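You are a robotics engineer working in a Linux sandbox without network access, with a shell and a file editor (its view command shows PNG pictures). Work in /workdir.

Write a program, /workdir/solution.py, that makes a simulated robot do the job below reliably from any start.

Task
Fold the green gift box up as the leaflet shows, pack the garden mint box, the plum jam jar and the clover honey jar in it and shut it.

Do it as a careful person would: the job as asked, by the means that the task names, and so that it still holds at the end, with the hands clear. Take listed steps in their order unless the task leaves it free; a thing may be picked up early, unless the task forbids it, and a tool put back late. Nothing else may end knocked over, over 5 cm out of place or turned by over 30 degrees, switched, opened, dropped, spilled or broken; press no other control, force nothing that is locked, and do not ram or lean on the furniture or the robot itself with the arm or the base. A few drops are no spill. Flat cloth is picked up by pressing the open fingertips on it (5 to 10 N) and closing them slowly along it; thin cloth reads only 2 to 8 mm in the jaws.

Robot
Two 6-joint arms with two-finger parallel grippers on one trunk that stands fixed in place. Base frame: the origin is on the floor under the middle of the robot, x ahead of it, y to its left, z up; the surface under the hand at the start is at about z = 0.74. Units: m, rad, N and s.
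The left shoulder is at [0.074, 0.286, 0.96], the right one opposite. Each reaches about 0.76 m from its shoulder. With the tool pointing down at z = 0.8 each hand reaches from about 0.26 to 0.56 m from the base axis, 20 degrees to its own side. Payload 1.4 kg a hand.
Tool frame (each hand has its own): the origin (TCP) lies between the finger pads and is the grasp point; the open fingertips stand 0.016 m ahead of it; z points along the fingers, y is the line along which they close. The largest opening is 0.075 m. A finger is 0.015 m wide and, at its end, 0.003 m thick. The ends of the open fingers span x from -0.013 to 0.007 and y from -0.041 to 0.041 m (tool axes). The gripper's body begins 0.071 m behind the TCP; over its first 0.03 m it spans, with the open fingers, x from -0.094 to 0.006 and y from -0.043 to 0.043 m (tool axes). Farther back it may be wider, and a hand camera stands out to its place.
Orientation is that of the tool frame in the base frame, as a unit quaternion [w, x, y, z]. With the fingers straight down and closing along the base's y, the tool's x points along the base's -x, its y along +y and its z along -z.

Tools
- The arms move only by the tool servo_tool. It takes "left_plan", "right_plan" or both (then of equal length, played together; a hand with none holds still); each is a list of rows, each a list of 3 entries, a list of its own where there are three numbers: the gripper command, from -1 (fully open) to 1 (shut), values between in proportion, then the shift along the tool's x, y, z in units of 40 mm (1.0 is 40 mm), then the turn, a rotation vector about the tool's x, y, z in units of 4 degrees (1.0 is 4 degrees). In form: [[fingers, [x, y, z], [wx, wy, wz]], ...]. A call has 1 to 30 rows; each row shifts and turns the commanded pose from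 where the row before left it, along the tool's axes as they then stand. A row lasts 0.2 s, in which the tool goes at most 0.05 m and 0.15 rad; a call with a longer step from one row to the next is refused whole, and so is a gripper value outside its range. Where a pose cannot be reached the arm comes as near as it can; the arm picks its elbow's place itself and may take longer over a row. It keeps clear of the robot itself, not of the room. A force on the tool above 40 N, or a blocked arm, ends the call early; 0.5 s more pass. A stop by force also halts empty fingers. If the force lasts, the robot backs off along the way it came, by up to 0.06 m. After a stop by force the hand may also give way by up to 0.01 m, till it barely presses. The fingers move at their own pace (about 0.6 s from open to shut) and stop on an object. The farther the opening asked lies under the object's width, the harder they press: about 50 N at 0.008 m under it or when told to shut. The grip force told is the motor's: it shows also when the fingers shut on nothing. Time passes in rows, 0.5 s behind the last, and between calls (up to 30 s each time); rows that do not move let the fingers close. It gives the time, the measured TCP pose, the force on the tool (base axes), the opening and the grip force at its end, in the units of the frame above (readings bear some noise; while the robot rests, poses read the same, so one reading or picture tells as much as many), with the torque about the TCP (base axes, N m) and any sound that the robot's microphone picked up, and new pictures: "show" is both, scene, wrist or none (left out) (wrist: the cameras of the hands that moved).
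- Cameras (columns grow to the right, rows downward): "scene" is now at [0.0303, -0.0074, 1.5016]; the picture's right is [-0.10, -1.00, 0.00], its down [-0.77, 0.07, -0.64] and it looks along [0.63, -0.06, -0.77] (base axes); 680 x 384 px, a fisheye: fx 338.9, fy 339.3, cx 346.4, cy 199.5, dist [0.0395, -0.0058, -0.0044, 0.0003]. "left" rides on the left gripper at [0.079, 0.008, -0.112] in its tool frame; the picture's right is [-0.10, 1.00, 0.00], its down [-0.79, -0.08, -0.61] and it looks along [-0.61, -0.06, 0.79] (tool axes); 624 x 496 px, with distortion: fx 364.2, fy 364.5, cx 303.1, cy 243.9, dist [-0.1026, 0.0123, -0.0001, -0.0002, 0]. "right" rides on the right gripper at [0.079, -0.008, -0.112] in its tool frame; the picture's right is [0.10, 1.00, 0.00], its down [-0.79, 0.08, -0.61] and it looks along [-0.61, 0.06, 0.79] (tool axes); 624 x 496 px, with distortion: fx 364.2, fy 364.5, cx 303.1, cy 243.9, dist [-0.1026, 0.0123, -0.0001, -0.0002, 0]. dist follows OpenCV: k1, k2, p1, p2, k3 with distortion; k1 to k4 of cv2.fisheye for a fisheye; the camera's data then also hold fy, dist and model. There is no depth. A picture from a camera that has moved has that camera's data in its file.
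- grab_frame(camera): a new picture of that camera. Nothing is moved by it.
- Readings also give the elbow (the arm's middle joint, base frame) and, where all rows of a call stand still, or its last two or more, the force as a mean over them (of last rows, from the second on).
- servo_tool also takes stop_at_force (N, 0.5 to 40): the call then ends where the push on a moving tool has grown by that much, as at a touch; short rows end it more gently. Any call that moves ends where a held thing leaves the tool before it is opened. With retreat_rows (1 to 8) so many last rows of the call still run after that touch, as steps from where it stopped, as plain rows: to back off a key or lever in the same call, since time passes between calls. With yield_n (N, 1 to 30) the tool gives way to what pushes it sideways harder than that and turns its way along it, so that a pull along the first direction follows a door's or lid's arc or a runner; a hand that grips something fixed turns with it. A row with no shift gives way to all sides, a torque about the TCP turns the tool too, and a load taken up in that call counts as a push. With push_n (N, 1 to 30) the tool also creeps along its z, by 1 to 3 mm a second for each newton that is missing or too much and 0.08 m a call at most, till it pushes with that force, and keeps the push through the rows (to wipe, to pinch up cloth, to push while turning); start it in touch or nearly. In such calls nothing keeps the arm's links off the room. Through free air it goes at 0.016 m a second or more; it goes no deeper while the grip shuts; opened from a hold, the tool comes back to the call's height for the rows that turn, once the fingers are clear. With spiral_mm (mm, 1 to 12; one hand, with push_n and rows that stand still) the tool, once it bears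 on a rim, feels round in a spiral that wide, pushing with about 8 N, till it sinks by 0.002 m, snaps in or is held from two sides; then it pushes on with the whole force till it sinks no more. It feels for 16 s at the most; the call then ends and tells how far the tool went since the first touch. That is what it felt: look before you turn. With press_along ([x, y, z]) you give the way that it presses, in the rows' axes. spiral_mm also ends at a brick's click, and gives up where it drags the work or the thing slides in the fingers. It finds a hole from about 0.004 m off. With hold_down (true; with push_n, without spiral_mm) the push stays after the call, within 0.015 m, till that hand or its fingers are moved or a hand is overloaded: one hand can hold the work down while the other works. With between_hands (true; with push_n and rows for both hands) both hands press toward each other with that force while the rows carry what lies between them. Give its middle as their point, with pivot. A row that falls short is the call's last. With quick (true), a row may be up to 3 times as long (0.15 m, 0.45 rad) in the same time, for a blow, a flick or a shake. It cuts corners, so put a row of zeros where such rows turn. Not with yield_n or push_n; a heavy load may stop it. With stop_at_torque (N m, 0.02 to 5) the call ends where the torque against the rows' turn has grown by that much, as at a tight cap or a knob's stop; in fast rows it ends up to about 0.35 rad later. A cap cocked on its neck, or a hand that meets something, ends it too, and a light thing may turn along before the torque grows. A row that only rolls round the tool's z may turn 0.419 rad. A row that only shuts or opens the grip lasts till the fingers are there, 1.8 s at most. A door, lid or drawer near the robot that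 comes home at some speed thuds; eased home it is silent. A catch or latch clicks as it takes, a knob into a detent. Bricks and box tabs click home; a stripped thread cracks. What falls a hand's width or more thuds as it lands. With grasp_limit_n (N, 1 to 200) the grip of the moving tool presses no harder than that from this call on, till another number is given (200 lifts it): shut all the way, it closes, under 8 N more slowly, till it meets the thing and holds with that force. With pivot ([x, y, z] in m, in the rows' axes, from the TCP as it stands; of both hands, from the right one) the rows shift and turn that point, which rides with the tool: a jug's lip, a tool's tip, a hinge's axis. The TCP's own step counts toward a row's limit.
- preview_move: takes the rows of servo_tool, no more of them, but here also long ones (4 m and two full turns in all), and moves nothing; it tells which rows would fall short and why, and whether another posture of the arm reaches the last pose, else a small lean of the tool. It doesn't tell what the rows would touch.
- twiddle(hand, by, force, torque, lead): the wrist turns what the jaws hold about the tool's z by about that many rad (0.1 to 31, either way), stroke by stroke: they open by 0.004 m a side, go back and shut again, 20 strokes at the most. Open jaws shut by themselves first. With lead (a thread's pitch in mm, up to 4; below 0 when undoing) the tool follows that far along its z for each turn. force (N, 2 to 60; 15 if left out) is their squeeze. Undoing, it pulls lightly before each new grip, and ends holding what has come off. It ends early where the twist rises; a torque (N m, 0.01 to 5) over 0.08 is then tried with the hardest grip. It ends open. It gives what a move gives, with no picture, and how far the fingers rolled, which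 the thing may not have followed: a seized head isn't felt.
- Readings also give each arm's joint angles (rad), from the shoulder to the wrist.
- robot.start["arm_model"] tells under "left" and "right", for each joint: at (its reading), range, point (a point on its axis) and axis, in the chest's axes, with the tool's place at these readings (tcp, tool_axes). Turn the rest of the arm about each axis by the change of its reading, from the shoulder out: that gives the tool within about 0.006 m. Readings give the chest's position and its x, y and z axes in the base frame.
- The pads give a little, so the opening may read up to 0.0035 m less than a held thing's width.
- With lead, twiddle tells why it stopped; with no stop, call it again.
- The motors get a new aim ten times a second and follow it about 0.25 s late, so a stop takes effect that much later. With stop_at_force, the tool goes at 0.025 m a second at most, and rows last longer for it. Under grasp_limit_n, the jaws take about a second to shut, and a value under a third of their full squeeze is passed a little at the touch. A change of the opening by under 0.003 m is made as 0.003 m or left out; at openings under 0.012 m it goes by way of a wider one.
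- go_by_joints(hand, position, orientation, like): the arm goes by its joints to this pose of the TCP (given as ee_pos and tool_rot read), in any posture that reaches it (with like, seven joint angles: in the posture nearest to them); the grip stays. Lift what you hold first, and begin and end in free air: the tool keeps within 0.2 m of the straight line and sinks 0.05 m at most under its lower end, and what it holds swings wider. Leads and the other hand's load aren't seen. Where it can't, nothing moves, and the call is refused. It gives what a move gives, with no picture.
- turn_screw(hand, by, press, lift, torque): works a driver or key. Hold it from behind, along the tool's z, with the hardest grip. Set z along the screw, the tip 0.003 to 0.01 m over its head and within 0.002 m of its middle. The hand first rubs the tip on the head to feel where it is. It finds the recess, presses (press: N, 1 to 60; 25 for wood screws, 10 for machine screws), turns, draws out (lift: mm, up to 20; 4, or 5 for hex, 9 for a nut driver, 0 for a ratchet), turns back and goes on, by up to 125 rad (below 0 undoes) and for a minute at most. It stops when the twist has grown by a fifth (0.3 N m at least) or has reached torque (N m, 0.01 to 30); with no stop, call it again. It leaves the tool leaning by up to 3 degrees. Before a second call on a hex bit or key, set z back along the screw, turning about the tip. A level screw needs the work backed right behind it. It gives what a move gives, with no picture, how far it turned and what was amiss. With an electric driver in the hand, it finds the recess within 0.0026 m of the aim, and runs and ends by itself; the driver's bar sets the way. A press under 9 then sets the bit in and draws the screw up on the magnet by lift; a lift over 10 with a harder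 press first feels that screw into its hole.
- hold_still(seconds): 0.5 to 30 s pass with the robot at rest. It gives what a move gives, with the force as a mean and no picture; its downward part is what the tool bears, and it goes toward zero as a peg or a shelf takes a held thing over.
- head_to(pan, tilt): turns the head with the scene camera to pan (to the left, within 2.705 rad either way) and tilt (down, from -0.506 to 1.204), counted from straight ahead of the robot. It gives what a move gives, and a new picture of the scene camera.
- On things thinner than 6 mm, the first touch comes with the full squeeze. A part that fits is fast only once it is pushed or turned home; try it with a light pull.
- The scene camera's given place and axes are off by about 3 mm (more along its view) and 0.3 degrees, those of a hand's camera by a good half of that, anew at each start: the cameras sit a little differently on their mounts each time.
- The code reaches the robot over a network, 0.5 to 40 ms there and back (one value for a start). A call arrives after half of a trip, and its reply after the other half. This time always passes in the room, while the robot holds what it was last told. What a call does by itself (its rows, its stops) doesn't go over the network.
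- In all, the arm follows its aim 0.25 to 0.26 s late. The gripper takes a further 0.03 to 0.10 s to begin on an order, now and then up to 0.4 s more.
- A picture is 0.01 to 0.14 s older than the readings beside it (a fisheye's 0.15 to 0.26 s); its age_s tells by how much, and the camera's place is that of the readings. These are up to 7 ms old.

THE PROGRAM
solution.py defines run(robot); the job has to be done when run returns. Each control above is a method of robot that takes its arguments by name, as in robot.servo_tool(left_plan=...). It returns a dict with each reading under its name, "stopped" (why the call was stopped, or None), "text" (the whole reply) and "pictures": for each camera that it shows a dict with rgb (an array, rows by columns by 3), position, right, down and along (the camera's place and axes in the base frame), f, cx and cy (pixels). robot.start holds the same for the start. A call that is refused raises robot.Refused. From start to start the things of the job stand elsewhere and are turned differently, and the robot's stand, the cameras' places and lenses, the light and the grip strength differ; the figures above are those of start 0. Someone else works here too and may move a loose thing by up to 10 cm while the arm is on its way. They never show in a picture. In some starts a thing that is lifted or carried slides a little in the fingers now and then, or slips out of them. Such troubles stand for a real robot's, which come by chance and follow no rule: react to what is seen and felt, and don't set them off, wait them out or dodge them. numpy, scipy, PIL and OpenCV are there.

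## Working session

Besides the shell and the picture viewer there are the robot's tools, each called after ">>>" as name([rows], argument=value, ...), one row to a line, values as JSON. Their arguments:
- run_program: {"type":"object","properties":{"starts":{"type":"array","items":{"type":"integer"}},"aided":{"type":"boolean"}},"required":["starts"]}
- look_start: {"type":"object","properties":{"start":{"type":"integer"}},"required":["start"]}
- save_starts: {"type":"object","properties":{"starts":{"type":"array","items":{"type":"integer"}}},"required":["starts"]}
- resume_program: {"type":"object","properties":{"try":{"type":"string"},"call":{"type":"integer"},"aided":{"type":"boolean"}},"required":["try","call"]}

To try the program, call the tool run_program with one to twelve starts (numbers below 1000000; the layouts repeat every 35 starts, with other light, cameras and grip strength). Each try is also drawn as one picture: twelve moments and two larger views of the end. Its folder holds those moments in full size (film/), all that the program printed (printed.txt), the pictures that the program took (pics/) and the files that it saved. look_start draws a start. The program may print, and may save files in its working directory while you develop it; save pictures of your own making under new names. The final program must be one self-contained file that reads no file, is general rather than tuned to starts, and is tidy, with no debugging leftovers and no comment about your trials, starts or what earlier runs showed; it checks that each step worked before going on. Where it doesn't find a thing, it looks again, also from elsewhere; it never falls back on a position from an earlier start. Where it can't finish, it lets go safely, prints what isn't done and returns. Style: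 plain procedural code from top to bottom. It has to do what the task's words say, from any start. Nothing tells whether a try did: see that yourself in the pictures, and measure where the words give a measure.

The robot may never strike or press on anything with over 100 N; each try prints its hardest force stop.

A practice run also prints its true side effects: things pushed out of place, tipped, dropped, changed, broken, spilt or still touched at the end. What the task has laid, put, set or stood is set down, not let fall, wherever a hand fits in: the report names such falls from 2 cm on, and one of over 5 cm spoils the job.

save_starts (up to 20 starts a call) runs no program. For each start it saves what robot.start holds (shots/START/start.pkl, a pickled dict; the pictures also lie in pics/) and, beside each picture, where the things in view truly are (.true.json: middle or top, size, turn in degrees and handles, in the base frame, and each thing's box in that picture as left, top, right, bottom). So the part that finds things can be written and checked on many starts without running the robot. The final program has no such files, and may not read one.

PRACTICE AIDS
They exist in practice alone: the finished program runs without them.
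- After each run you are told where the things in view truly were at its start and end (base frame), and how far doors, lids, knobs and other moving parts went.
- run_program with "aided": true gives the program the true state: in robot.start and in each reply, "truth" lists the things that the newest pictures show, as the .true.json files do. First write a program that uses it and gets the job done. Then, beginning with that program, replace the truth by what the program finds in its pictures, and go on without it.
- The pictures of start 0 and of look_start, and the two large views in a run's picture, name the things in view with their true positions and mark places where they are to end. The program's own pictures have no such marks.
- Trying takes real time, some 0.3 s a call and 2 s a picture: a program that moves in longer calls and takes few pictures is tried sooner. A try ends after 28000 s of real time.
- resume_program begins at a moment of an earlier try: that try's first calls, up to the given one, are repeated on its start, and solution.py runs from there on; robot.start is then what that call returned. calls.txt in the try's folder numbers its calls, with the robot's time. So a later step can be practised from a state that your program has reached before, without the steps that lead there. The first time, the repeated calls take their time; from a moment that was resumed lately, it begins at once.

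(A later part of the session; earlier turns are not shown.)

```bash
cd /workdir; cat dev/fold.py
```

```text
# ---------------------------------------------------------------- holding and carrying
def other(h):
    return 'left' if h == 'right' else 'right'
def own(h, R):
    """an orientation meant for the right side of the box, as the hand h needs it on its own side"""
    return R if h == 'right' else np.diag([-1, 1, 1]) @ R @ np.diag([1, -1, 1])
def across(h, v):
    """a vector meant for the right side of the box, as the hand h needs it on its own side"""
    return vec(*v) * [-SIDE[h], 1, 1]
def sided(h, p, R, width, force=NONE):
    """a key pose meant for the right side of the box, as the hand h needs it on its own side"""
    return pose(across(h, p), own(h, R), width, across(h, force))
def finger(h, p, R, width, which, force=NONE):
    """like sided, but p is the straight edge of one fingertip, the one on the side 'which'"""
    return sided(h, vec(*p) - R @ [7, np.sign(R[:, 1] @ which) * width / 2, 0], R, width, force)
def stand_by(h, width=0):
    """takes the hand to a waiting place above its own side of the box"""
    keys = [sided(h, p, hand(-25, -25, lean), width) for p in ((215, 15, 135), (215, -40, 135), (215, 70, 135)) for lean in (15, 35)]
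    travel(h, max(keys, key=lambda key: min(0.1, margin_at(h, key))))
def withdraw(h):
    """eases off, lets go, and backs the hand out along its fingers and upward"""
    p, R = ease_off(h)
    width = min(75, S[h]['width'] + 20) if S[h]['width'] > 1 else 0
    move(h, [(p, R, width, NONE)], rest=3, grasp_limit_n=200)
    back = -R[:, 2] * (0.06 if R[2, 2] < -0.5 else 0.1)
    back[0] = max(back[0], min(0, 0.2 - np.min(p[0] + HULL @ R[0])))
    for place in (p + back / 2 + UP * 0.005, p + back, p + back + UP * np.clip(TABLE + 0.15 - p[2] - back[2], 0, 0.1)):
        if margin_at(h, (place, R)) > -0.05:
            move(h, [(place, R, width, NONE)], speed=70)
def persist(step, *arguments, hands=SIDE, creases=()):
    """does a step; after a mishap these hands back off, the box and these creases are measured afresh, and the step is begun anew"""
    for tries_left in (2, 1, 0):
        try:
            return step(*arguments)
        except RuntimeError as trouble:
            if not tries_left:
                raise
            print('Trying again, as', trouble)
            for h in SIDE:
                if h not in hands:
                    move(h, [S[h]['aim']])
            for h in hands:
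                withdraw(h)
                if S['bent']:
                    stand_by(h, 40)
                else:
                    park(h)
            look(*hands, anew=creases)
def hold_base(h, p, R, newtons):
    """shut fingertips hold the base down"""
    travel(h, sided(h, vec(*p, 100) - R[:, 2] * [40, 40, 0], R, 0))
    look(h)
    move(h, [sided(h, (*p, 16), R, 0)])
    settle(h, 2.5)
    move(h, [sided(h, (*p, 3), R, 0, -3 * UP)], speed=30)
    bear(h, newtons)
def brace(h, x, y):
    """the holding hand adds this push along the table"""
    p, R, w, F = S[h]['aim']
    move(h, [(p, R, w, box_frame()[1] @ vec(x, y, F[2]))], rest=0)
def let_go(h, width=30, height=0.09):
    """the holding hand stops pressing, opens and rises"""
    p, R, w, F = S[h]['aim']
    move(h, [(p, R, w, NONE)], rest=0)
    if width:
        move(h, [(p, R, width, NONE)], rest=2, grasp_limit_n=200)
    move(h, [(p + UP * 0.03, R, width, NONE), (p + UP * height - R[:, 2] * [0.04, 0.04, 0], R, width, NONE)])
def carry(h, goal):
    """slides the box, which this hand grips by a wall, to that place on the table"""
    for _ in range(3):
        look()
        way = goal - KNOWN[:3]
        if np.abs(way / [0.007, 0.012, 0.05]).max() < 1:
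            return
        (_, _, w, F), (p, R), origin = S[h]['aim'], tip(h), box_frame()[0]
        p[2] = S[h]['aim'][0][2]
        keys = [(origin + [*way[:2] * t, 0.004] + rz(way[2] * t) @ (p - origin), rz(way[2] * t) @ R, w, NONE) for t in np.linspace(0, 1, 5)]
        move(h, keys, speed=60)
        settle(h, 3, 2)
        move(h, [(keys[-1][0] - UP * 0.004, keys[-1][1], w, F)], speed=60)
        KNOWN[:3] = goal
    look()
    check(np.abs((goal - KNOWN[:3]) / [0.02, 0.03, 0.15]).max() < 1, 'the box does not follow the hand')

# ---------------------------------------------------------------- bending the creases of the flat blank
def springs_back_to(most):
    """the angle at which a crease comes to rest after it was bent that far"""
    return 0.66 * most - 12
def pinch(name, at, most, wanted):
    """one fingertip holds the card down at a crease while the other lifts the panel by its edge, till it stays that far up"""
    if name == 'front':
        h, camera, leans, squeeze, inset = 'right', 0, (38,), 12, 7
    else:
        h, camera, leans, squeeze, inset = 'left', -90, (0, 8, 16, 24, 32), 9, 5
    _, _, out, outline = PANELS[name]
    o = vec(cos(out), sin(out), 0)
    length = np.max((np.array(outline) - at) @ o[:2])
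    start = length + 12
    def key(R, d, degrees, z=3, gap=start, width=start, press=0):
        T = turn([-o[1], o[0], 0], -degrees)
        return pose(vec(*at, z) - o * d + T @ (o * gap / 2 + UP * 7 * max(0, -R[2, 0])), T @ R, width, -UP * press)
    above = easiest(h, [[key(hand(camera, camera, lean), 5, a, z) for a, z in ((-3, 70), (-3, 3), (most, 3))] for lean in leans])[0]
    R, likely = turn([-o[1], o[0], 0], -3) @ box_frame()[1].T @ above[1], angle(name)
    travel(h, above)
    for _ in range(6):
        look(h, expect={name: likely})
        raised = max(0, angle(name))
        if raised > wanted:
            return
        tilt = next((a for a in range(most, 38, -3) if margin_at(h, key(R, 5, a)) > 0.12), 38)
        move(h, [key(R, inset, -3, 45), key(R, inset, -3, 14)])
        settle(h)
        move(h, [key(R, inset, -3, press=4)], speed=30)
        press = bear(h, 12 + squeeze)
        d = max(inset - 2, start / 2 - (local(tip(h)[0]) - vec(*at, 0)) @ o)
        move(h, [key(R, d, -3, gap=length * cos(raised) + d, width=0, press=press)], rest=5, grasp_limit_n=squeeze + 5)
        gap = S[h]['width'] + 2
        if gap > 0.7 * length:
            move(h, [key(R, d, a, gap=gap - 2 * sin(a), width=0, press=press) for a in np.linspace(2, tilt, 10)], speed=60, rest=2, grasp_limit_n=squeeze)
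            move(h, [key(R, d, tilt * part, gap=gap, width=0, press=press * part) for part in np.linspace(1, 0.6, 4)], speed=80, rest=0)
            move(h, [key(R, d, tilt * 0.6, press=press / 3)], rest=2, grasp_limit_n=200)
            move(h, [key(R, d, tilt * 0.4, 15), key(R, d, 0, 20), key(R, d, 0, 80)])
            likely = springs_back_to(raised + tilt)
        else:
            move(h, [key(R, d, -3, 6), key(R, d, 0, 80)], grasp_limit_n=200)
    raise RuntimeError('the %s does not stay bent' % name)
def fold_back_ear(side):
    """the left hand raises a back ear, takes it by its faces and bends it over till it stays upright"""
    h, name, most = 'left', side + ' back ear', 148
    pinch(name, across(side, (94.9, 86, 0))[:2], 58, 32)
    def key(degrees, r, width, press=0):
        R = turn([0, -SIDE[side], 0], 90 - degrees) @ hand(-90, -90, 41)
        return pose(across(side, (94.9 + r * cos(degrees), 97, 1.5 + r * sin(degrees))), R, width, -UP * press)
    for _ in range(3):
        first = np.clip(angle(name) + 10, 50, 90)
        travel(h, key(first + 8, 100, 40))
        move(h, [key(first, 65, 40)])
        settle(h)
        move(h, [key(first, 28, 30)], speed=60)
        move(h, [key(first, 28, 0)], rest=5, grasp_limit_n=30)
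        move(h, [key(a, 28, 0, 7) for a in np.linspace(first + 4, most, 8)], speed=90)
        wait(5)
        move(h, [key(a, 28, 0, 5) for a in (120, 92)])
        move(h, [key(90, 30, 30)], rest=2, grasp_limit_n=200)
        move(h, [key(90, 110, 50)])
        look(h, expect={name: 86})
        if angle(name) > 79:
            return
        most = min(162, most + 8)
    check(angle(name) > 72, 'the %s does not stay up' % name)
def bend_flaps():
    """raises the edges that a finger has to get under later"""
    stand_by('left', 72)
    for name, at, tilt, wanted in (('right inner', (168.2, 0), 55, 13), ('left inner', (-168.2, 0), 55, 13), ('left wing', (-87.1, 190), 52, 14)):
        persist(pinch, name, at, tilt, wanted, hands=['left'], creases=[[name]])
def fold_back_ears():
    for side in ('right', 'left'):
        persist(fold_back_ear, side, hands=['left'], creases=[[side + ' back ear']])
    stand_by('left', 75)

# ---------------------------------------------------------------- front wall and front ears
def behind(wall, x, degrees, r):
    """a point on the outer face of the front (-1) or back (+1) wall"""
    return vec(x, wall * (59 + r * cos(degrees) + 1.5 * sin(degrees)), 1.5 + r * sin(degrees) - 1.5 * cos(degrees))
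def spring(wall, degrees, r):
    """the push that the crease of that wall takes"""
    return vec(0, -wall * sin(degrees), cos(degrees)) * (100 + 1.6 * degrees) / r
def on_front(degrees, push=1, shift=NONE):
    """the right hand astride the front wall: its outer finger rides on the wall's edge, and later pushes on its face"""
    r, width, lean, below, more = (np.interp(degrees, (21, 35, 50, 65, 85, 100, 120, 135, 156), values) for values in (
        (62.6, 62.6, 62.6, 62.6, 62.6, 47, 47, 49, 50),
        (75, 75, 75, 75, 60, 45, 40, 32, 24),
        (4, 6, 9, 13, 17, 22, 26, 28, 28),
        (17, 17, 18, 18, 17, 0, 0, 0, 0),
        (0, 0, 0, 0, 0, 1, 1, 1.3, 1.7)))
    force = spring(-1, degrees, 52) * more if more else vec(0, 3.7, 1.3 * (30 < degrees < 60))
    return finger('right', behind(-1, -14, degrees, r) - UP * below + shift, turn([1, 0, 0], lean) @ hand(0, 0, 43), width, [0, -1, 0], force * push)
def raise_front():
    """the right hand bends the front wall over till it stays upright, while the left one holds the base"""
    h, most = 'right', 150
    stand_by(h, 72)
    pinch('front', (60, -59), 50, 29)
    stand_by(h, 75)
    stand_by('left')
    hold_base('left', (79, 32), hand(-12, -12, 37), 27)
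    for _ in range(3):
        first = angle('front')
        travel(h, on_front(first, 0, (0, -7, 80)))
        look(h)
        move(h, [on_front(first, 0, (0, -7, 0))])
        settle(h)
        brace('left', 0, -3)
        for stretch in ((first, 35, 50, 65, 85), (100,), (120,), (135, most)):
            move(h, [on_front(a, 1 if first < 55 else min(1, (a - first) / 50)) for a in stretch if a >= first], speed=50)
            settle(h, 2.5)
        wait(10)
        truth() #DEV
        brace('left', 0, 0)
        move(h, [on_front(120, 0, (0, -3, 0)), on_front(100, 0, (0, -5, 0)), on_front(85, 0, (0, -12, 0)), on_front(85, 0, (0, -12, 60))])
        look(h, expect={'front': 89, 'left front ear': -28, 'right front ear': -28})
        if not 72 < angle('front') < 84:
            break
    check(angle('front') > 81, 'the front wall does not stay up')
    stand_by(h)
    let_go('left', 0)
    stand_by('left')
def grip_front(h):
    """the hand takes the front wall by its faces and holds the box down with it"""
    def key(r, width, press=0):
        return sided(h, behind(-1, 58, angle('front'), r) + [0, 1.5, 0], turn([1, 0, 0], 90 - angle('front')) @ hand(0, 0, 32), width, -UP * press)
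    travel(h, key(115, 40))
    look(h)
    move(h, [key(38, 36)])
    settle(h)
    move(h, [key(38, 0)], rest=5, grasp_limit_n=25)
    check(1 < S[h]['width'] < 8, 'the front wall is not in the %s hand' % h)
    believe({'front': 86})
    move(h, [key(38, 0, 14)])
def fold_front_ear(h):
    """shut fingertips sweep the ear in, while the other hand holds the front wall"""
    name, most = h + ' front ear', 148
    grip_front(other(h))
    carry(other(h), workplace(-60 if h == 'right' else -68))
    def key(degrees, r=38, push=1, gap=0, lift=0):
        along, normal = vec(cos(degrees), sin(degrees), 0), vec(sin(degrees), -cos(degrees), 0)
        p = turn([1, 0, 0], 4) @ (vec(94.9, 0, 24 + lift) + along * r + normal * (6 + gap)) + [0, -59, 1.5]
        return sided(h, p, hand(-12, -8, 36), 0, -normal * 100 / r * push)
    for _ in range(3):
        first = angle(name)
        travel(h, key(first, 45, 0, 24, 70))
        move(h, [key(first, 38, 0, 20)], rest=0)
        move(h, [key(a) for a in np.linspace(first, most, 11)], speed=70)
        settle(h, 2.5, 2)
        wait(8)
        truth() #DEV
        move(h, [key(a, push=0) for a in (125, 105, 85, 65)] + [key(55, 50, 0, 25, 25), key(40, 50, 0, 25, 80)])
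        look(h, expect={name: 88})
        if angle(name) > 81:
            break
        most = min(162, most + 8)
    check(angle(name) > 79, 'the %s does not stay in' % name)
    stand_by(h, 40)
    if h == 'left':
        carry('right', workplace(-46))
    let_go(other(h))
    stand_by(other(h))
def fold_front():
    persist(raise_front, creases=[['front'], ['left front ear'], ['right front ear']])
def fold_front_ears():
    for h in ('right', 'left'):
        persist(fold_front_ear, h, creases=[['front'], [h + ' front ear']])

# ---------------------------------------------------------------- back wall and side walls
def on_lid(degrees, x, width, dip=0, above=0, push=0, press=0, pitch=None):
    """the left hand at the lid's side, its lower finger at the outer face of the lid or its wing"""
    pitch = np.interp(degrees, (20, 37, 50, 65, 77), (-20, 2, 11, 19, 22)) if pitch is None else pitch
    R = turn([1, 0, 0], degrees - 90) @ turn(UP, -dip) @ hand(0, 0, 90 - pitch)
    inward = vec(0, -sin(degrees), cos(degrees))
    p = behind(1, x, degrees, 121) + inward * (above + 1.5 * (width == 0))
    return finger('left', p, R, width, -inward, spring(1, degrees, 121) * push - UP * press)
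def on_wing_root(degrees, width=0, push=1):
    """the left hand with the lid's wing between its jaws"""
    dip = np.interp(degrees, (0, 24, 50, 77), (28, 25, 14, 6))
    return on_lid(degrees, 102, width, dip, 15 * np.tan(np.radians(dip)), push)
def hold_lid(degrees):
    """the left hand, which has the lid by its side, tips it up to that angle and bears down on it"""
    move('left', [on_lid(degrees, 2.6 - local(tip('left')[0])[0], 0, press=4)], speed=60)
    settle('left', 2.5)
def grip_wing():
    """the left hand's lower finger feels for the table, goes just above it under the raised wing, and the jaws take that"""
    h = 'left'
    look(h, expect={'left wing': angle('left wing')})
    back, dip = max(0, angle('back')), np.clip(angle('left wing') + 6, 28, 42)
    def low(x, above, press=0):
        return on_lid(back, x, 40, dip, above, press=press)
    move(h, [low(165, 9)])
    settle(h, 2.5)
    level = -5
    if back < 8:
        move(h, [low(165, 3, 3)], speed=30)
        bear(h, 5)
        level = (tip(h)[0] - low(165, 0)[0])[2] * 1000 + 5
    move(h, [low(165, level)], speed=40)
    settle(h, 2)
    move(h, [low(128, level), low(102, max(level, 7))], speed=40)
    settle(h, 3)
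    move(h, [low(102, 8)[:2] + (8, NONE), on_wing_root(back + 1, push=0)], speed=60, rest=4, grasp_limit_n=30)
    return S[h]['width'] > 1
def raise_back():
    """the left hand lifts the lid by its wing, which brings the back wall up, and takes hold of the lid"""
    h = 'left'
    hold_base('right', (-5, 30), hand(0, -30, 36), 16)
    for _ in range(3):
        travel(h, on_lid(max(0, angle('back')), 175, 40, 28, 80))
        if grip_wing():
            first = angle('back')
            move(h, [on_wing_root(max(a, first), push=push) for a, push in ((4, 2), (14, 2), (22, 1))], speed=70)
            settle(h, 3)
            move(h, [on_wing_root(max(a, first)) for a in (22, 30, 37, 50, 65, 77, 90)], speed=60, grasp_limit_n=8)
            settle(h, 3)
            move(h, [on_wing_root(a, push=0) for a in (77, 56)], speed=60)
            look(expect={'back': 54, 'left wing': 8})
            move(h, [on_wing_root(56, 22, 0)], rest=2)
            move(h, [on_lid(56, 73, 22, 11)], speed=50)
            settle(h, 3)
            move(h, [on_lid(a, 73, 22, dip, push=0.5) for a, dip in ((66, 6), (77, 2))], speed=60)
            move(h, [on_lid(77, 73, 0, push=0.5)], rest=5, grasp_limit_n=30)
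            look(expect={'back': 72, 'lid': 5, 'left wing': 3})
            if S[h]['width'] > 1 and angle('back') > 62:
                let_go('right', 0, 0.11)
                stand_by('right')
                hold_lid(77)
                carry(h, workplace(-46))
                return
        release_lid()
        look(h, expect={'back': 25, 'left wing': 25})
    raise RuntimeError('the back wall does not come up')
def on_inner(outer, inner, r):
    """a point on the outside of the right inner wall, and the direction into it"""
    top = max(0, min(inner / 2, inner - 22))
    R, t = folded({'right outer': outer, 'right top': top, 'right inner': inner - top})['right inner']
    return R @ [168.2 + r, 20, 0] + t, R[:, 2]
def at_side(h, p, lean, width, force=NONE, pitch=30, which=-1):
    """the hand astride its side wall, with the inner (-1) or outer (1) fingertip at p"""
    return finger(h, p, turn([0, 1, 0], lean) @ hand(-90, -90, pitch), width, [which, 0, 0], force)
def raise_outer(h):
    """the jaws take the inner wall by its faces and lift the outer wall with it, which breaks that crease in"""
    def key(outer, inner, width, force=NONE, shift=NONE):
        slope = max(58, outer + inner)
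        p = np.maximum(on_inner(outer, inner, 60.3)[0] - 20 * vec(cos(slope), 0.7, sin(slope)), (0, 0, 7))
        return at_side(h, p + shift, 90 - slope, width, force, 33, 1)
    outer, inner = max(0, angle(h + ' outer')), angle(h + ' inner')
    travel(h, key(outer, inner, 40, shift=(26, 0, 70)))
    look(h)
    move(h, [key(outer, inner, 40, shift=(24, 0, 2))])
    settle(h)
    steep = max(inner, 60 - outer)
    move(h, [key(outer, inner, 40)] + [key(outer, a, 40, (-2.5, 0, 0)) for a in np.linspace(inner, steep, 4)], speed=50)
    move(h, [key(outer, steep, 14, (-2, 0, -1))], speed=40)
    settle(h, 2.5, 2)
    truth() #DEV
    move(h, [key(outer, steep, 0, (-2, 0, 0))], rest=5, grasp_limit_n=40)
    check(1 < S[h]['width'] < 8, 'the %s inner wall is not in the hand' % h)
    move(h, [key(o, i, 0, (-4, 0, 1 - o / 25)) for o, i in ((14, 66), (30, 68), (48, 56), (62, 42), (76, 30)) if o > outer], speed=50)
    wait(2)
    truth() #DEV
    move(h, [key(60, 34, 0), key(43, 36, 0)], speed=60)
    move(h, [key(43, 36, 30, shift=(15, 0, 0))], speed=50, rest=2, grasp_limit_n=200)
    move(h, [key(43, 36, 30, shift=shift) for shift in ((20, -8, 42), (95, -8, 42))])
    look(h, expect={h + ' outer': 44, h + ' inner': 30})
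    check(angle(h + ' outer') > 25, 'the %s outer wall does not stay up' % h)
def roll_side(h):
    """one finger rolls the inner wall over the ears, while the other keeps the outer wall upright"""
    def push(outer, inner, lean, width, gap=0):
        p, n = on_inner(outer, inner, 43)
        return at_side(h, p - (3 + gap) * n, lean, width, NONE if gap else 3.3 * n if outer < 90 else (-1, 0, -3.3), np.interp(inner, (35, 150), (44, 50)))
    outer, inner = angle(h + ' outer'), angle(h + ' inner')
    travel(h, push(outer, inner, 32, 60, 55))
    move(h, [push(outer, inner, 32, 60, 10)])
    settle(h)
    stations = ((55, 40, 32, 60), (72, 48, 32, 60), (88, 62, 30, 60), (90, 86, 24, 59))
    stations = [(o, max(i, inner), *more) for o, i, *more in stations if o > min(outer, 89)]
    move(h, [push(outer, inner, 32, 60)] + [push(*station) for station in stations], speed=50, grasp_limit_n=15)
    look(expect={h + ' outer': 84, h + ' inner': 84})
    check(angle(h + ' outer') > 68, 'the %s outer wall does not come up' % h)
    if h == 'right':
        hold_lid(101)
        look(expect={'back': 88, 'lid': 10})
    move(h, [push(90, 110, 14, 54), push(90, 130, 6, 42), push(90, 150, 0, 30)], speed=50, grasp_limit_n=15)
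    believe({h + ' front ear': 90, h + ' back ear': 90, h + ' outer': 90, h + ' inner': 150})
    check(tip(h)[0][2] - S[h]['aim'][0][2] < 0.014, 'the %s inner wall does not go down' % h)
def stands_by_itself(h):
    """whether the side wall has stood upright, unheld, after this pressing and the one before; a click can go unheard"""
    believe({h + ' top': 90, h + ' inner': 90})
    look(h, anew=[[h + ' outer']])
    believe({h + ' top': 0})
    before, S[h]['stood'] = S[h].get('stood'), angle(h + ' outer') > 85
    return before and S[h]['stood']
def latch_side(h):
    """the palm presses the double wall down while the jaws line its tabs up with the slots, till they click"""
    def clamp(width, press, z=16, rest=3, grip=200):
        move(h, [at_side(h, (95 - width / 2, 20, z), 0, width, -UP * press, 50)], speed=40, rest=rest, grasp_limit_n=grip)
    look()
    S[h]['contact'], S['clicks'] = vec(0.007, 0, -0.083), 0
    clamp(0, 0, 34, 5)
    check(5 < S[h]['width'] < 14, 'the %s wall is not between the jaws' % h)
    clamp(34, 0, 34, 1)
    clamp(34, 6)
    light = bear(h, 9)
    for newtons in (30, 35, 35):
        check(local(tip(h)[0])[2] < 36, 'the hand does not sit down on the %s wall' % h)
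        clamp(34, light)
        hard = bear(h, newtons)
        clamp(34, hard, rest=15)
        clamp(34, light - 3, rest=1)
        clamp(0, light - 3, rest=5)
        clamp(0, hard - 6, rest=2)
        hard = bear(h, newtons)
        for width, grip, rest in ((0, 12, 12), (0, 5, 12), (16, 30, 12)):
            clamp(width, hard, rest=rest, grip=grip)
        if S['clicks'] > 1:
            break
    move(h, [at_side(h, (84, 20, 28), 0, 24, pitch=50)], speed=30, rest=2, grasp_limit_n=200)
    S[h]['contact'] = NONE
    move(h, [at_side(h, (80, 0, 90), 0, 30, pitch=40), at_side(h, (175, -12, 105), 0, 30, pitch=35)])
    check(S['clicks'] or stands_by_itself(h), 'the %s tabs have not clicked' % h)
    S['locked'] |= {h + ' ' + part for part in ('outer', 'top', 'inner', 'front ear', 'back ear')}
    believe(dict.fromkeys(S['locked'], 90))
    S['bent'] -= S['locked']
def lid_point(x, lid, s, off=0):
    """a point on the lid, s from its crease, when the back wall is upright"""
    return vec(x, 60 - s * sin(lid) + off * cos(lid), 64.5 + s * cos(lid) + off * sin(lid))
def on_wing(h, degrees, gap=0, push=1, d=32, face=1):
    """shut fingertips behind (face 1) or before (face -1) the upright lid's wing"""
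    along, normal = vec(cos(degrees), -sin(degrees), 0), vec(sin(degrees), cos(degrees), 0) * face
    toward = np.interp(degrees, (0, 40, 140), (-12, -22, -90))
    R = hand(toward, toward, np.interp(degrees, (0, 140), (42, 56)))
    return sided(h, lid_point(87.1, angle('lid'), 52) + along * d + normal * (5 + gap), R, 0, -normal * 3.5 * push)
def bend_wing_back():
    """the left wing is pushed back, out of the way of the rising inner wall"""
    h, name = 'left', 'left wing'
    for most in (-24, -34, -44):
        first = angle(name)
        if first < -2:
            return
        travel(h, on_wing(h, first, 22, 0, 90, -1))
        move(h, [on_wing(h, first, 18, 0, 34, -1)])
        settle(h, 2.5)
        move(h, [on_wing(h, a, 0, 1, 34, -1) for a in np.linspace(first, most, 4)], speed=50, rest=8)
        truth() #DEV
        move(h, [on_wing(h, 0, 15, 0, d, -1) for d in (34, 90)])
        look(h, expect={'lid': 0, name: -6})
    check(angle(name) < 2, 'the left wing stays in the way')
def fold_side(h):
    """folds one double side wall over the ears and locks its tabs in the base"""
    if h == 'left':
        bend_wing_back()
        brace('right', -3, 0)
    if angle(h + ' outer') < 25:
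        raise_outer(h)
    roll_side(h)
    if h == 'left':
        brace('right', 0, 0)
    latch_side(h)
def grip_side(h, y=-12, pitch=30, press=12):
    """the hand takes its finished side wall by the faces and holds the box down with it"""
    travel(h, at_side(h, (75, y - 20, 110), 0, 40, pitch=pitch))
    look(h)
    move(h, [at_side(h, (76, y, 32), 0, 38, pitch=pitch)])
    settle(h)
    move(h, [at_side(h, (95, y, 32), 0, 0, pitch=pitch)], rest=5, grasp_limit_n=30)
    check(5 < S[h]['width'] < 15, 'the %s wall is not in the hand' % h)
    move(h, [at_side(h, (95, y, 32), 0, 0, -press * UP, pitch)])
def release_side(h):
    move(h, [(*S[h]['aim'][:3], NONE)], rest=0)
    move(h, [(*S[h]['aim'][:2], 30, NONE)], rest=2, grasp_limit_n=200)
    move(h, [pose(local(S[h]['aim'][0]) + across(h, shift), box_frame()[1].T @ S[h]['aim'][1], 30) for shift in ((0, -12, 45), (90, -25, 75))])
def release_lid():
    move('left', [(*S['left']['aim'][:2], 50, NONE)], rest=3, grasp_limit_n=200)
    degrees = angle('back')
    move('left', [on_lid(degrees + 6, 165, 50, 28 * cos(degrees), pitch=np.interp(degrees, (0, 80), (-20, 52)))])
    stand_by('left')
def fold_back_and_right():
    """the left hand keeps the back wall up by the lid while the right one folds its side"""
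    if np.abs((workplace(-46) - KNOWN[:3]) / [0.02, 0.03, 0.15]).max() > 1:
        grip_front('right')
        carry('right', workplace(-46))
        let_go('right')
    raise_back()
    persist(fold_side, 'right', hands=['right'], creases=[['right outer', 'right inner']])
    stand_by('right', 40)
    release_lid()
    look('left', expect={'back': 88, 'lid': 0, 'left wing': 8})
def fold_left():
    """the right hand holds the box while the left one folds its side, and then takes it to the place for packing"""
    grip_side('right', press=20)
    carry('right', vec(0.41, 0.17, np.radians(-88)))
    if 'left top' not in S['locked']:
        persist(fold_side, 'left', hands=['left'], creases=[['left outer', 'left inner']])
        stand_by('left')
    carry('right', vec(0.4, 0.12, np.radians(-82)))
    release_side('right')
def fold_right_side():
    persist(fold_back_and_right, creases=[['back'], ['left wing'], ['right outer', 'right inner']])
def fold_left_side():
    persist(fold_left, creases=[['left outer', 'left inner']])
```

```bash
cd /workdir; cat dev/see.py
```

```text
# ---------------------------------------------------------------- seeing the box
NAMES = list(PANELS)
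def blank_map():
    """the number of the panel at each millimetre of the flat blank, -1 beside it"""
    image = np.full((600, 600), -1, np.int16)
    for i, name in enumerate(NAMES):
        cv2.fillPoly(image, [np.int32((np.array(PANELS[name][3]) + [300, 200]) * 16)], i, shift=4)
    return image
BLANK = blank_map()
def panel_at(xy):
    i = np.clip(np.rint(xy + [300, 200]), 0, 599).astype(int)
    return BLANK[i[..., 1], i[..., 0]]
def blank_edges():
    """points along the panels' edges: the panel, the place, the outward normal, and whether the edge is cut"""
    rows = []
    for i, name in enumerate(NAMES):
        outline = np.array(PANELS[name][3], float)
        for a, b in zip(outline, np.roll(outline, -1, 0)):
            length = np.linalg.norm(b - a)
            out = vec(b[1] - a[1], a[0] - b[0]) / length
            out *= np.sign(out @ (a - outline.mean(0)))
            for s in np.arange(3 + (length - 6) % 6 / 2, length - 2.9, 6):
                p = a + (b - a) * s / length
                tab = abs(p[0]) > 225 and 17 < abs(p[1]) < 45
                if not tab and np.hypot(p[0], p[1] + 121.6) > 13:
                    rows.append([i, *p, CARD / 2, *out, 0, panel_at(p + 1.2 * out) < 0])
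    rows = np.array(rows)
    return rows[:, 0].astype(int), rows[:, 1:4], rows[:, 4:7], rows[:, 7] > 0
EDGE_PANEL, EDGE_POINT, EDGE_OUT, EDGE_CUT = blank_edges()
def carried_by(name):
    """the panels whose creases move this one"""
    return {name} | (carried_by(PANELS[name][0]) if PANELS[name][0] else set())
CARRIES = np.array([[crease in carried_by(name) for crease in NAMES[1:]] for name in NAMES])

# KNOWN is the estimate and DOUBT its covariance: the box's x, y and turn, its crease angles, then for each camera the
# errors of its mount and of the arm under it (the arm's own mount, and each joint's offset, sag and play).
BOX = 2 + len(NAMES)
SLOT = {'scene': slice(BOX, BOX + 6), 'left': slice(BOX + 6, BOX + 36), 'right': slice(BOX + 36, BOX + 66)}
ARM_DOUBT = np.r_[[0.002] * 3, [0.003] * 3, [0.007] * 3, [0.01] * 3, [0.035] * 6,
                  [0.001, 0.002, 0.002, 0.006, 0.01, 0.005], [0.001, 0.001, 0.001, 0.002, 0.003, 0.005]]
DOUBT = np.diag(np.r_[[0.02] * 3, [0.002] * (BOX - 3), [0.003] * 3, [0.005] * 3, ARM_DOUBT, ARM_DOUBT] ** 2)
KNOWN = np.zeros(len(DOUBT))
def angle(name):
    """how far this panel is believed to be folded at its crease (degrees)"""
    return np.degrees(KNOWN[2 + NAMES.index(name)])
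def panels_in_room():
    """the turns and shifts that take the panels from the flat blank to their places in the base frame"""
    origin, Q = box_frame()
    placed = folded({name: angle(name) for name in NAMES[1:]})
    turns = np.array([Q @ placed[name][0] for name in NAMES])
    return turns, np.array([origin + Q @ placed[name][1] / 1000 for name in NAMES])
def wooden(red, green, blue):
    """which of these colours (logarithms) look like the table"""
    brown = (red - blue > 0.28) & (green - red < -0.07)
    brown &= green > np.percentile(np.r_[green[brown], 5], 75) - 0.7
    return brown & (red - blue > np.percentile(np.r_[(red - blue)[brown], 0], 75) - 0.33)
def snap(camera):
    return as_view(camera, S['robot'].grab_frame(camera=camera)['pictures'][camera])
def as_view(camera, picture):
    """a picture with its greenness and the look of wood at each pixel"""
    view = dict(picture, camera=camera, slip=np.zeros(6), axes=np.c_[picture['right'], picture['down'], picture['along']])
    red, green, blue = np.log(cv2.GaussianBlur(picture['rgb'].astype(np.float32), (0, 0), 0.7) + 8).transpose(2, 0, 1)
    view['green'], view['wood'] = green - red, np.float32(wooden(red, green, blue))
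    if camera in SIDE:
        offset, turned = S[camera]['eye']
        R = view['axes'] @ turned.T
        view['q'] = ik(camera, picture['position'] - R @ offset, R)[0]
    return view
def camera_pose(view):
    """the camera's true place and axes, and how they shift and turn with each of its errors"""
    h, errors = view['camera'], KNOWN[SLOT[view['camera']]]
    if h in SIDE:
        p, R = true_pose(h, view['q'])
        C, A = p + R @ S[h]['eye'][0], R @ S[h]['eye'][1]
    else:
        C, A = vec(*view['position']), view['axes']
    C, A = C + A @ errors[:3] + view['slip'][:3], from_vector(view['slip'][3:]) @ A @ from_vector(errors[3:6])
    moves = [np.c_[A.T, np.zeros((3, 3))], np.c_[np.zeros((3, 3)), A.T]]
    if h in SIDE:
        points, axes, _ = frames(h, view['q'] + joint_error(h, view['q']))
        joints, g = np.c_[np.cross(axes, C - points), axes], gravity(h, view['q'])[:, None]
        moves += [np.eye(3, 6), np.c_[np.cross(np.eye(3), C - shoulder(h)), np.eye(3)], joints, joints * g, joints * np.tanh(g / 0.1)]
    return C, A, np.vstack(moves)
def project(view, q):
    """the pixels of points that are given in the camera's axes"""
    k, r = view['dist'], np.hypot(q[..., 0], q[..., 1]) + 1e-9
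    t = np.arctan2(r, q[..., 2])
    if view['model'] == 'fisheye':
        scale = t * np.polyval([*k[3::-1], 1], t * t) / r
    else:
        t = np.tan(np.minimum(t, 1.05))
        scale = t * np.polyval([k[4], k[1], k[0], 1], t * t) / r
    return np.stack([view['f'] * q[..., 0] * scale + view['cx'], view['fy'] * q[..., 1] * scale + view['cy']], -1)
def pick(image, pixels):
    pixels = np.float32(pixels)
    return cv2.remap(image, pixels[..., 0], pixels[..., 1], cv2.INTER_LINEAR)
def first_hit(C, P, turns, shifts, spared):
    """how far from the camera the rays toward these points meet the card, as a share of the points' distance"""
    start, way = np.einsum('kj,kji->ki', C - shifts, turns) * 1000, (P - C) @ turns * 1000
    share = (CARD / 2 - start[:, None, 2]) / (way[..., 2] + 1e-9)
    number = np.arange(len(NAMES))[:, None]
    hit = (panel_at(start[:, None, :2] + share[..., None] * way[..., :2]) == number) & (share > 0) & (number != spared)
    return np.where(hit, share, np.inf).min(0)
def match_edges(view, reach, turns, shifts, chosen):
    """seeks the card's edges within so many pixels of where they should be; gives points, panels, gradients, offsets and how many are belied"""
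    C, A, _ = camera_pose(view)
    panel, R = EDGE_PANEL[chosen], turns[EDGE_PANEL[chosen]]
    P = np.einsum('nij,nj->ni', R, EDGE_POINT[chosen] / 1000) + shifts[panel]
    out = np.einsum('nij,nj->ni', R, EDGE_OUT[chosen])
    distance = np.linalg.norm(P - C, axis=1)
    ray, face = (P - C) / distance[:, None], R[:, :, 2]
    face = -face * np.sign((face * ray).sum(1))[:, None]
    side = np.cross(np.cross(face, out), ray)
    side *= (np.sign((side * out).sum(1)) / (np.linalg.norm(side, axis=1) + 1e-9))[:, None]
    band = -(face * side).sum(1) * CARD / 1000
    rim = P + np.where(EDGE_CUT[chosen, None], face, side) * CARD / 2000
    pixel = project(view, (rim - C) @ A)
    normal = project(view, (rim + side * 0.001 - C) @ A) - pixel
    gain = np.linalg.norm(normal, axis=1) * 1000 + 1e-6
    band = np.where(EDGE_CUT[chosen], np.maximum(band, 0), 0) * gain
    seen = ((pixel > 4) & (pixel < np.array(view['green'].shape[::-1]) - 5)).all(1) & (distance > 0.06) & (gain > 200)
    seen &= first_hit(C, P, turns, shifts, panel) > 1 - 0.004 / distance
    backed = np.isfinite(first_hit(C, rim + side * ((band + 3) / gain)[:, None], turns, shifts, -1))
    seen &= np.isfinite(first_hit(C, rim - side * (2.5 / gain)[:, None], turns, shifts, -1)) & (~backed | (band > 0.9))
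    if not seen.any():
        return np.zeros((0, 3)), panel[:0], np.zeros((0, 3)), np.zeros(0), 0
    P, panel, pixel, normal = P[seen], panel[seen], pixel[seen], normal[seen]
    side, gain, band, backed = side[seen], gain[seen], band[seen], backed[seen]
    stride = np.where(backed, np.maximum(0.5, band / 6), 0.5)[:, None]
    n = int(2 * reach) + 1
    offsets = np.arange(-n - 12, n + 13) * stride
    outward = normal * 1000 / gain[:, None]
    line = pixel[:, None] + (offsets + (backed * band / 2)[:, None])[..., None] * outward[:, None]
    green, wood = pick(view['green'], line), pick(view['wood'], line)
    def at(profile, k):
        return profile[:, 12 + k:profile.shape[1] - 12 + k]
    def strength(k):
        return np.where(backed[:, None], np.minimum(at(green, k - 7), at(green, k + 7)) - at(green, k), at(green, k - 2) - at(green, k + 2))
    before, here, after = strength(-1), strength(0), strength(1)
    beyond = np.where(backed[:, None], at(green, 7) > 0.15, np.maximum(at(wood, 6), at(wood, 12) * (band > 2)[:, None]) > 0.5)
    found = (here > 0.1) & (here >= before) & (here > after)
    found &= (at(green, -6) > 0.15) & beyond & (np.abs(at(offsets, 0)) <= reach)
    exact = at(offsets, 0) + stride * (before - after) / (2 * np.minimum(before + after - 2 * here, -1e-6))
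    best = np.where(found, np.abs(exact) - 2 * here, np.inf).argmin(1)
    offset, ok = exact[np.arange(len(P)), best], found.any(1)
    belied = ~ok & ((wood[:, n + 6] > 0.5) | (green[:, n + 9:n + 19].min(1) > 0.2))
    return P[ok], panel[ok], (side * gain[:, None])[ok], offset[ok], belied.sum()
def fit(views, reaches, prior, free=len(KNOWN)):
    """moves the estimate till the card's edges lie on those in the pictures; gives its new doubt and the number of edges that agree"""
    weight = np.linalg.inv(DOUBT[:free, :free])
    for reach in reaches:
        turns, shifts = panels_in_room()
        parents = [NAMES.index(PANELS[name][0]) for name in NAMES[1:]]
        hinges = np.array([turns[k] @ vec(*PANELS[name][1], CARD / 2) / 1000 + shifts[k] for k, name in zip(parents, NAMES[1:])])
        axes = np.array([turns[k] @ vec(sin(PANELS[name][2]), -cos(PANELS[name][2]), 0) for k, name in zip(parents, NAMES[1:])])
        H, b, own, agree = weight.copy(), weight @ (prior - KNOWN)[:free], [], 0
        for view in views:
            P, panel, g, offset, view['belied'] = match_edges(view, reach, turns, shifts, EDGE_PANEL >= 0)
            C, _, moves = camera_pose(view)
            J, K = np.zeros((len(P), len(KNOWN))), -np.c_[g, np.cross(P - C, g)]
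            J[:, :2], J[:, 2] = g[:, :2], np.cross(P - shifts[0], g)[:, 2]
            J[:, 3:BOX] = (np.cross(axes, P[:, None] - hinges) * g[:, None]).sum(2) * CARRIES[panel]
            J[:, SLOT[view['camera']]] = K @ moves.T
            w = 0.5 / (1 + (offset / max(0.8, reach / 3)) ** 2) / max(1, reach / 4)
            slip = (0.0007, 0.0025) if view['camera'] in SIDE else (0.0003, 0.0005)
            J, loose = J[:, :free], np.diag(1 / np.repeat(slip, 3) ** 2)
            U, V, c = np.linalg.inv(K.T * w @ K + loose), K.T * w @ J, K.T * w @ offset - loose @ view['slip']
            H += J.T * w @ J - V.T @ U @ V
            b += J.T * w @ offset - V.T @ U @ c
            own.append((U, V, c))
            view['agree'] = (np.abs(offset) < 1.2).sum()
            agree += view['agree']
        step = np.linalg.solve(H, b)
        KNOWN[:free] += step
        for view, (U, V, c) in zip(views, own):
            view['slip'] += U @ (c - V @ step)
    return np.linalg.inv(H), agree
def search_box(views, span, step, turn_span, turn_step):
    """tries the box all around the present estimate and keeps the pose that covers most green and least wood"""
    flat = np.mgrid[-230:231:23, -115:300:23].reshape(2, -1).T
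    panel = panel_at(flat)
    flat, panel = np.c_[flat, np.full(len(flat), CARD)][panel >= 0], panel[panel >= 0]
    turns, shifts = panels_in_room()
    P = np.einsum('nij,nj->ni', turns[panel], flat / 1000) + shifts[panel] - shifts[0]
    grid = np.mgrid[-span:span + 1e-6:step, -span:span + 1e-6:step, 0:1].reshape(3, -1).T
    yaws = np.radians(np.arange(-turn_span, turn_span + 0.1, turn_step))
    score = np.zeros((len(yaws), len(grid))) - 20 * np.linalg.norm(grid, axis=1) - np.abs(yaws)[:, None]
    for view in views:
        C, A, _ = camera_pose(view)
        evidence = np.float32(view['green'] > 0.15) - view['wood']
        for i, yaw in enumerate(yaws):
            score[i] += pick(evidence, project(view, (grid[:, None] + P @ rz(yaw).T + shifts[0] - C) @ A)).sum(1)
    i, k = np.unravel_index(score.argmax(), score.shape)
    KNOWN[:3] += [*grid[k, :2], yaws[i]]
    return score.max() / len(P)
def search_creases(views, ranges):
    """tries a crease, or one and the next, at all angles of their ranges and keeps those at which the edges agree best"""
    chosen, likely, scores = CARRIES[EDGE_PANEL, NAMES.index(next(iter(ranges))) - 1], vec(*map(angle, ranges)), {}
    for angles in itertools.product(*ranges.values()):
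        believe(dict(zip(ranges, angles)))
        turns, shifts = panels_in_room()
        scores[angles] = -0.03 * np.abs(angles - likely).sum()
        for view in views:
            offset, belied = match_edges(view, 4, turns, shifts, chosen)[3:]
            scores[angles] += np.exp(-(offset / 2.5) ** 2).sum() - 0.5 * belied
    believe(dict(zip(ranges, max(scores, key=scores.get))))
def loosen(creases):
    """from now on the box and these creases may lie otherwise than believed; gives the belief"""
    DOUBT[:BOX] = DOUBT[:, :BOX] = 0
    DOUBT[:BOX, :BOX] = np.diag(np.r_[0.01, 0.01, 0.1, np.radians([creases.get(name, 0.1) for name in NAMES[1:]])] ** 2)
    return KNOWN.copy()
def look(*hands, expect={}, anew=()):
    """finds the box; measures the creases in expect near the angles given there, and each group of creases in anew at any angle"""
    views = [snap(camera) for camera in ('scene', *hands)]
    searches = [{name: np.arange(min(angle(name), likely) - 12, max(angle(name), likely) + 25, 3)} for name, likely in expect.items()]
    searches += [{name: range(-45 if 'front ear' in name else -3, 112, 1 + 2 * len(group)) for name in group} for group in anew if group[0] not in S['locked']]
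    sought = set().union(*searches)
    believe(expect)
    belief = KNOWN.copy()
    for area in ((0.02, 0.005, 9, 3), (0.13, 0.013, 48, 6)):
        KNOWN[:] = belief
        loosen({name: 20 if name in sought else 2 for name in S['bent'] | sought})
        search_box(views, *area)
        prior = np.r_[KNOWN[:3], belief[3:]]
        for _ in range(2 if anew else 1):
            fit(views, (12, 8, 5, 3), prior, BOX)
            for ranges in searches:
                search_creases(views, ranges)
            prior[3:BOX] = np.where(np.isin(NAMES[1:], list(sought)), KNOWN[3:BOX], prior[3:BOX])
        agree = fit(views, (4, 3, 2, 2), prior, BOX)[1]
        if agree > 40 + 2 * views[0]['belied'] + sum(view['belied'] for view in views[1:]):
            S['bent'] |= {name for name in sought if name in expect or abs(angle(name)) > 6}
            return views
    KNOWN[:] = belief
    raise RuntimeError('the box is not seen as expected')
def believe(angles):
    """sets these crease angles in the estimate"""
    for name, degrees in angles.items():
        KNOWN[2 + NAMES.index(name)] = np.radians(degrees)
```

```bash
cd /workdir; ls runs/111_start116/pics/*.png | tail -22 | xargs -n1 basename | tr '\n' ' '; python3 - <<'E'
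import glob,cv2,numpy as np
fs=sorted(glob.glob('/workdir/runs/111_start116/pics/*_scene.png'))[-12:]
ims=[]
for f in fs:
    im=cv2.imread(f)[90:330,130:450].copy()
    im=cv2.resize(im,None,fx=1.3,fy=1.3)
    cv2.putText(im,f.split('/')[-1],(5,15),0,0.5,(0,0,255),1);ims.append(im)
cv2.imwrite('/workdir/dev/t.jpg',np.vstack([np.hstack(ims[i:i+4]) for i in range(0,12,4)]))
E
```

```text
420_scene.png 421_left.png 428_scene.png 429_right.png 450_scene.png 451_right.png 457_scene.png 458_left.png 465_scene.png 469_scene.png 482_scene.png 483_left.png 484_right.png 486_scene.png 487_left.png 495_scene.png 510_scene.png 511_left.png 512_right.png 514_scene.png 515_left.png 523_scene.png 
```

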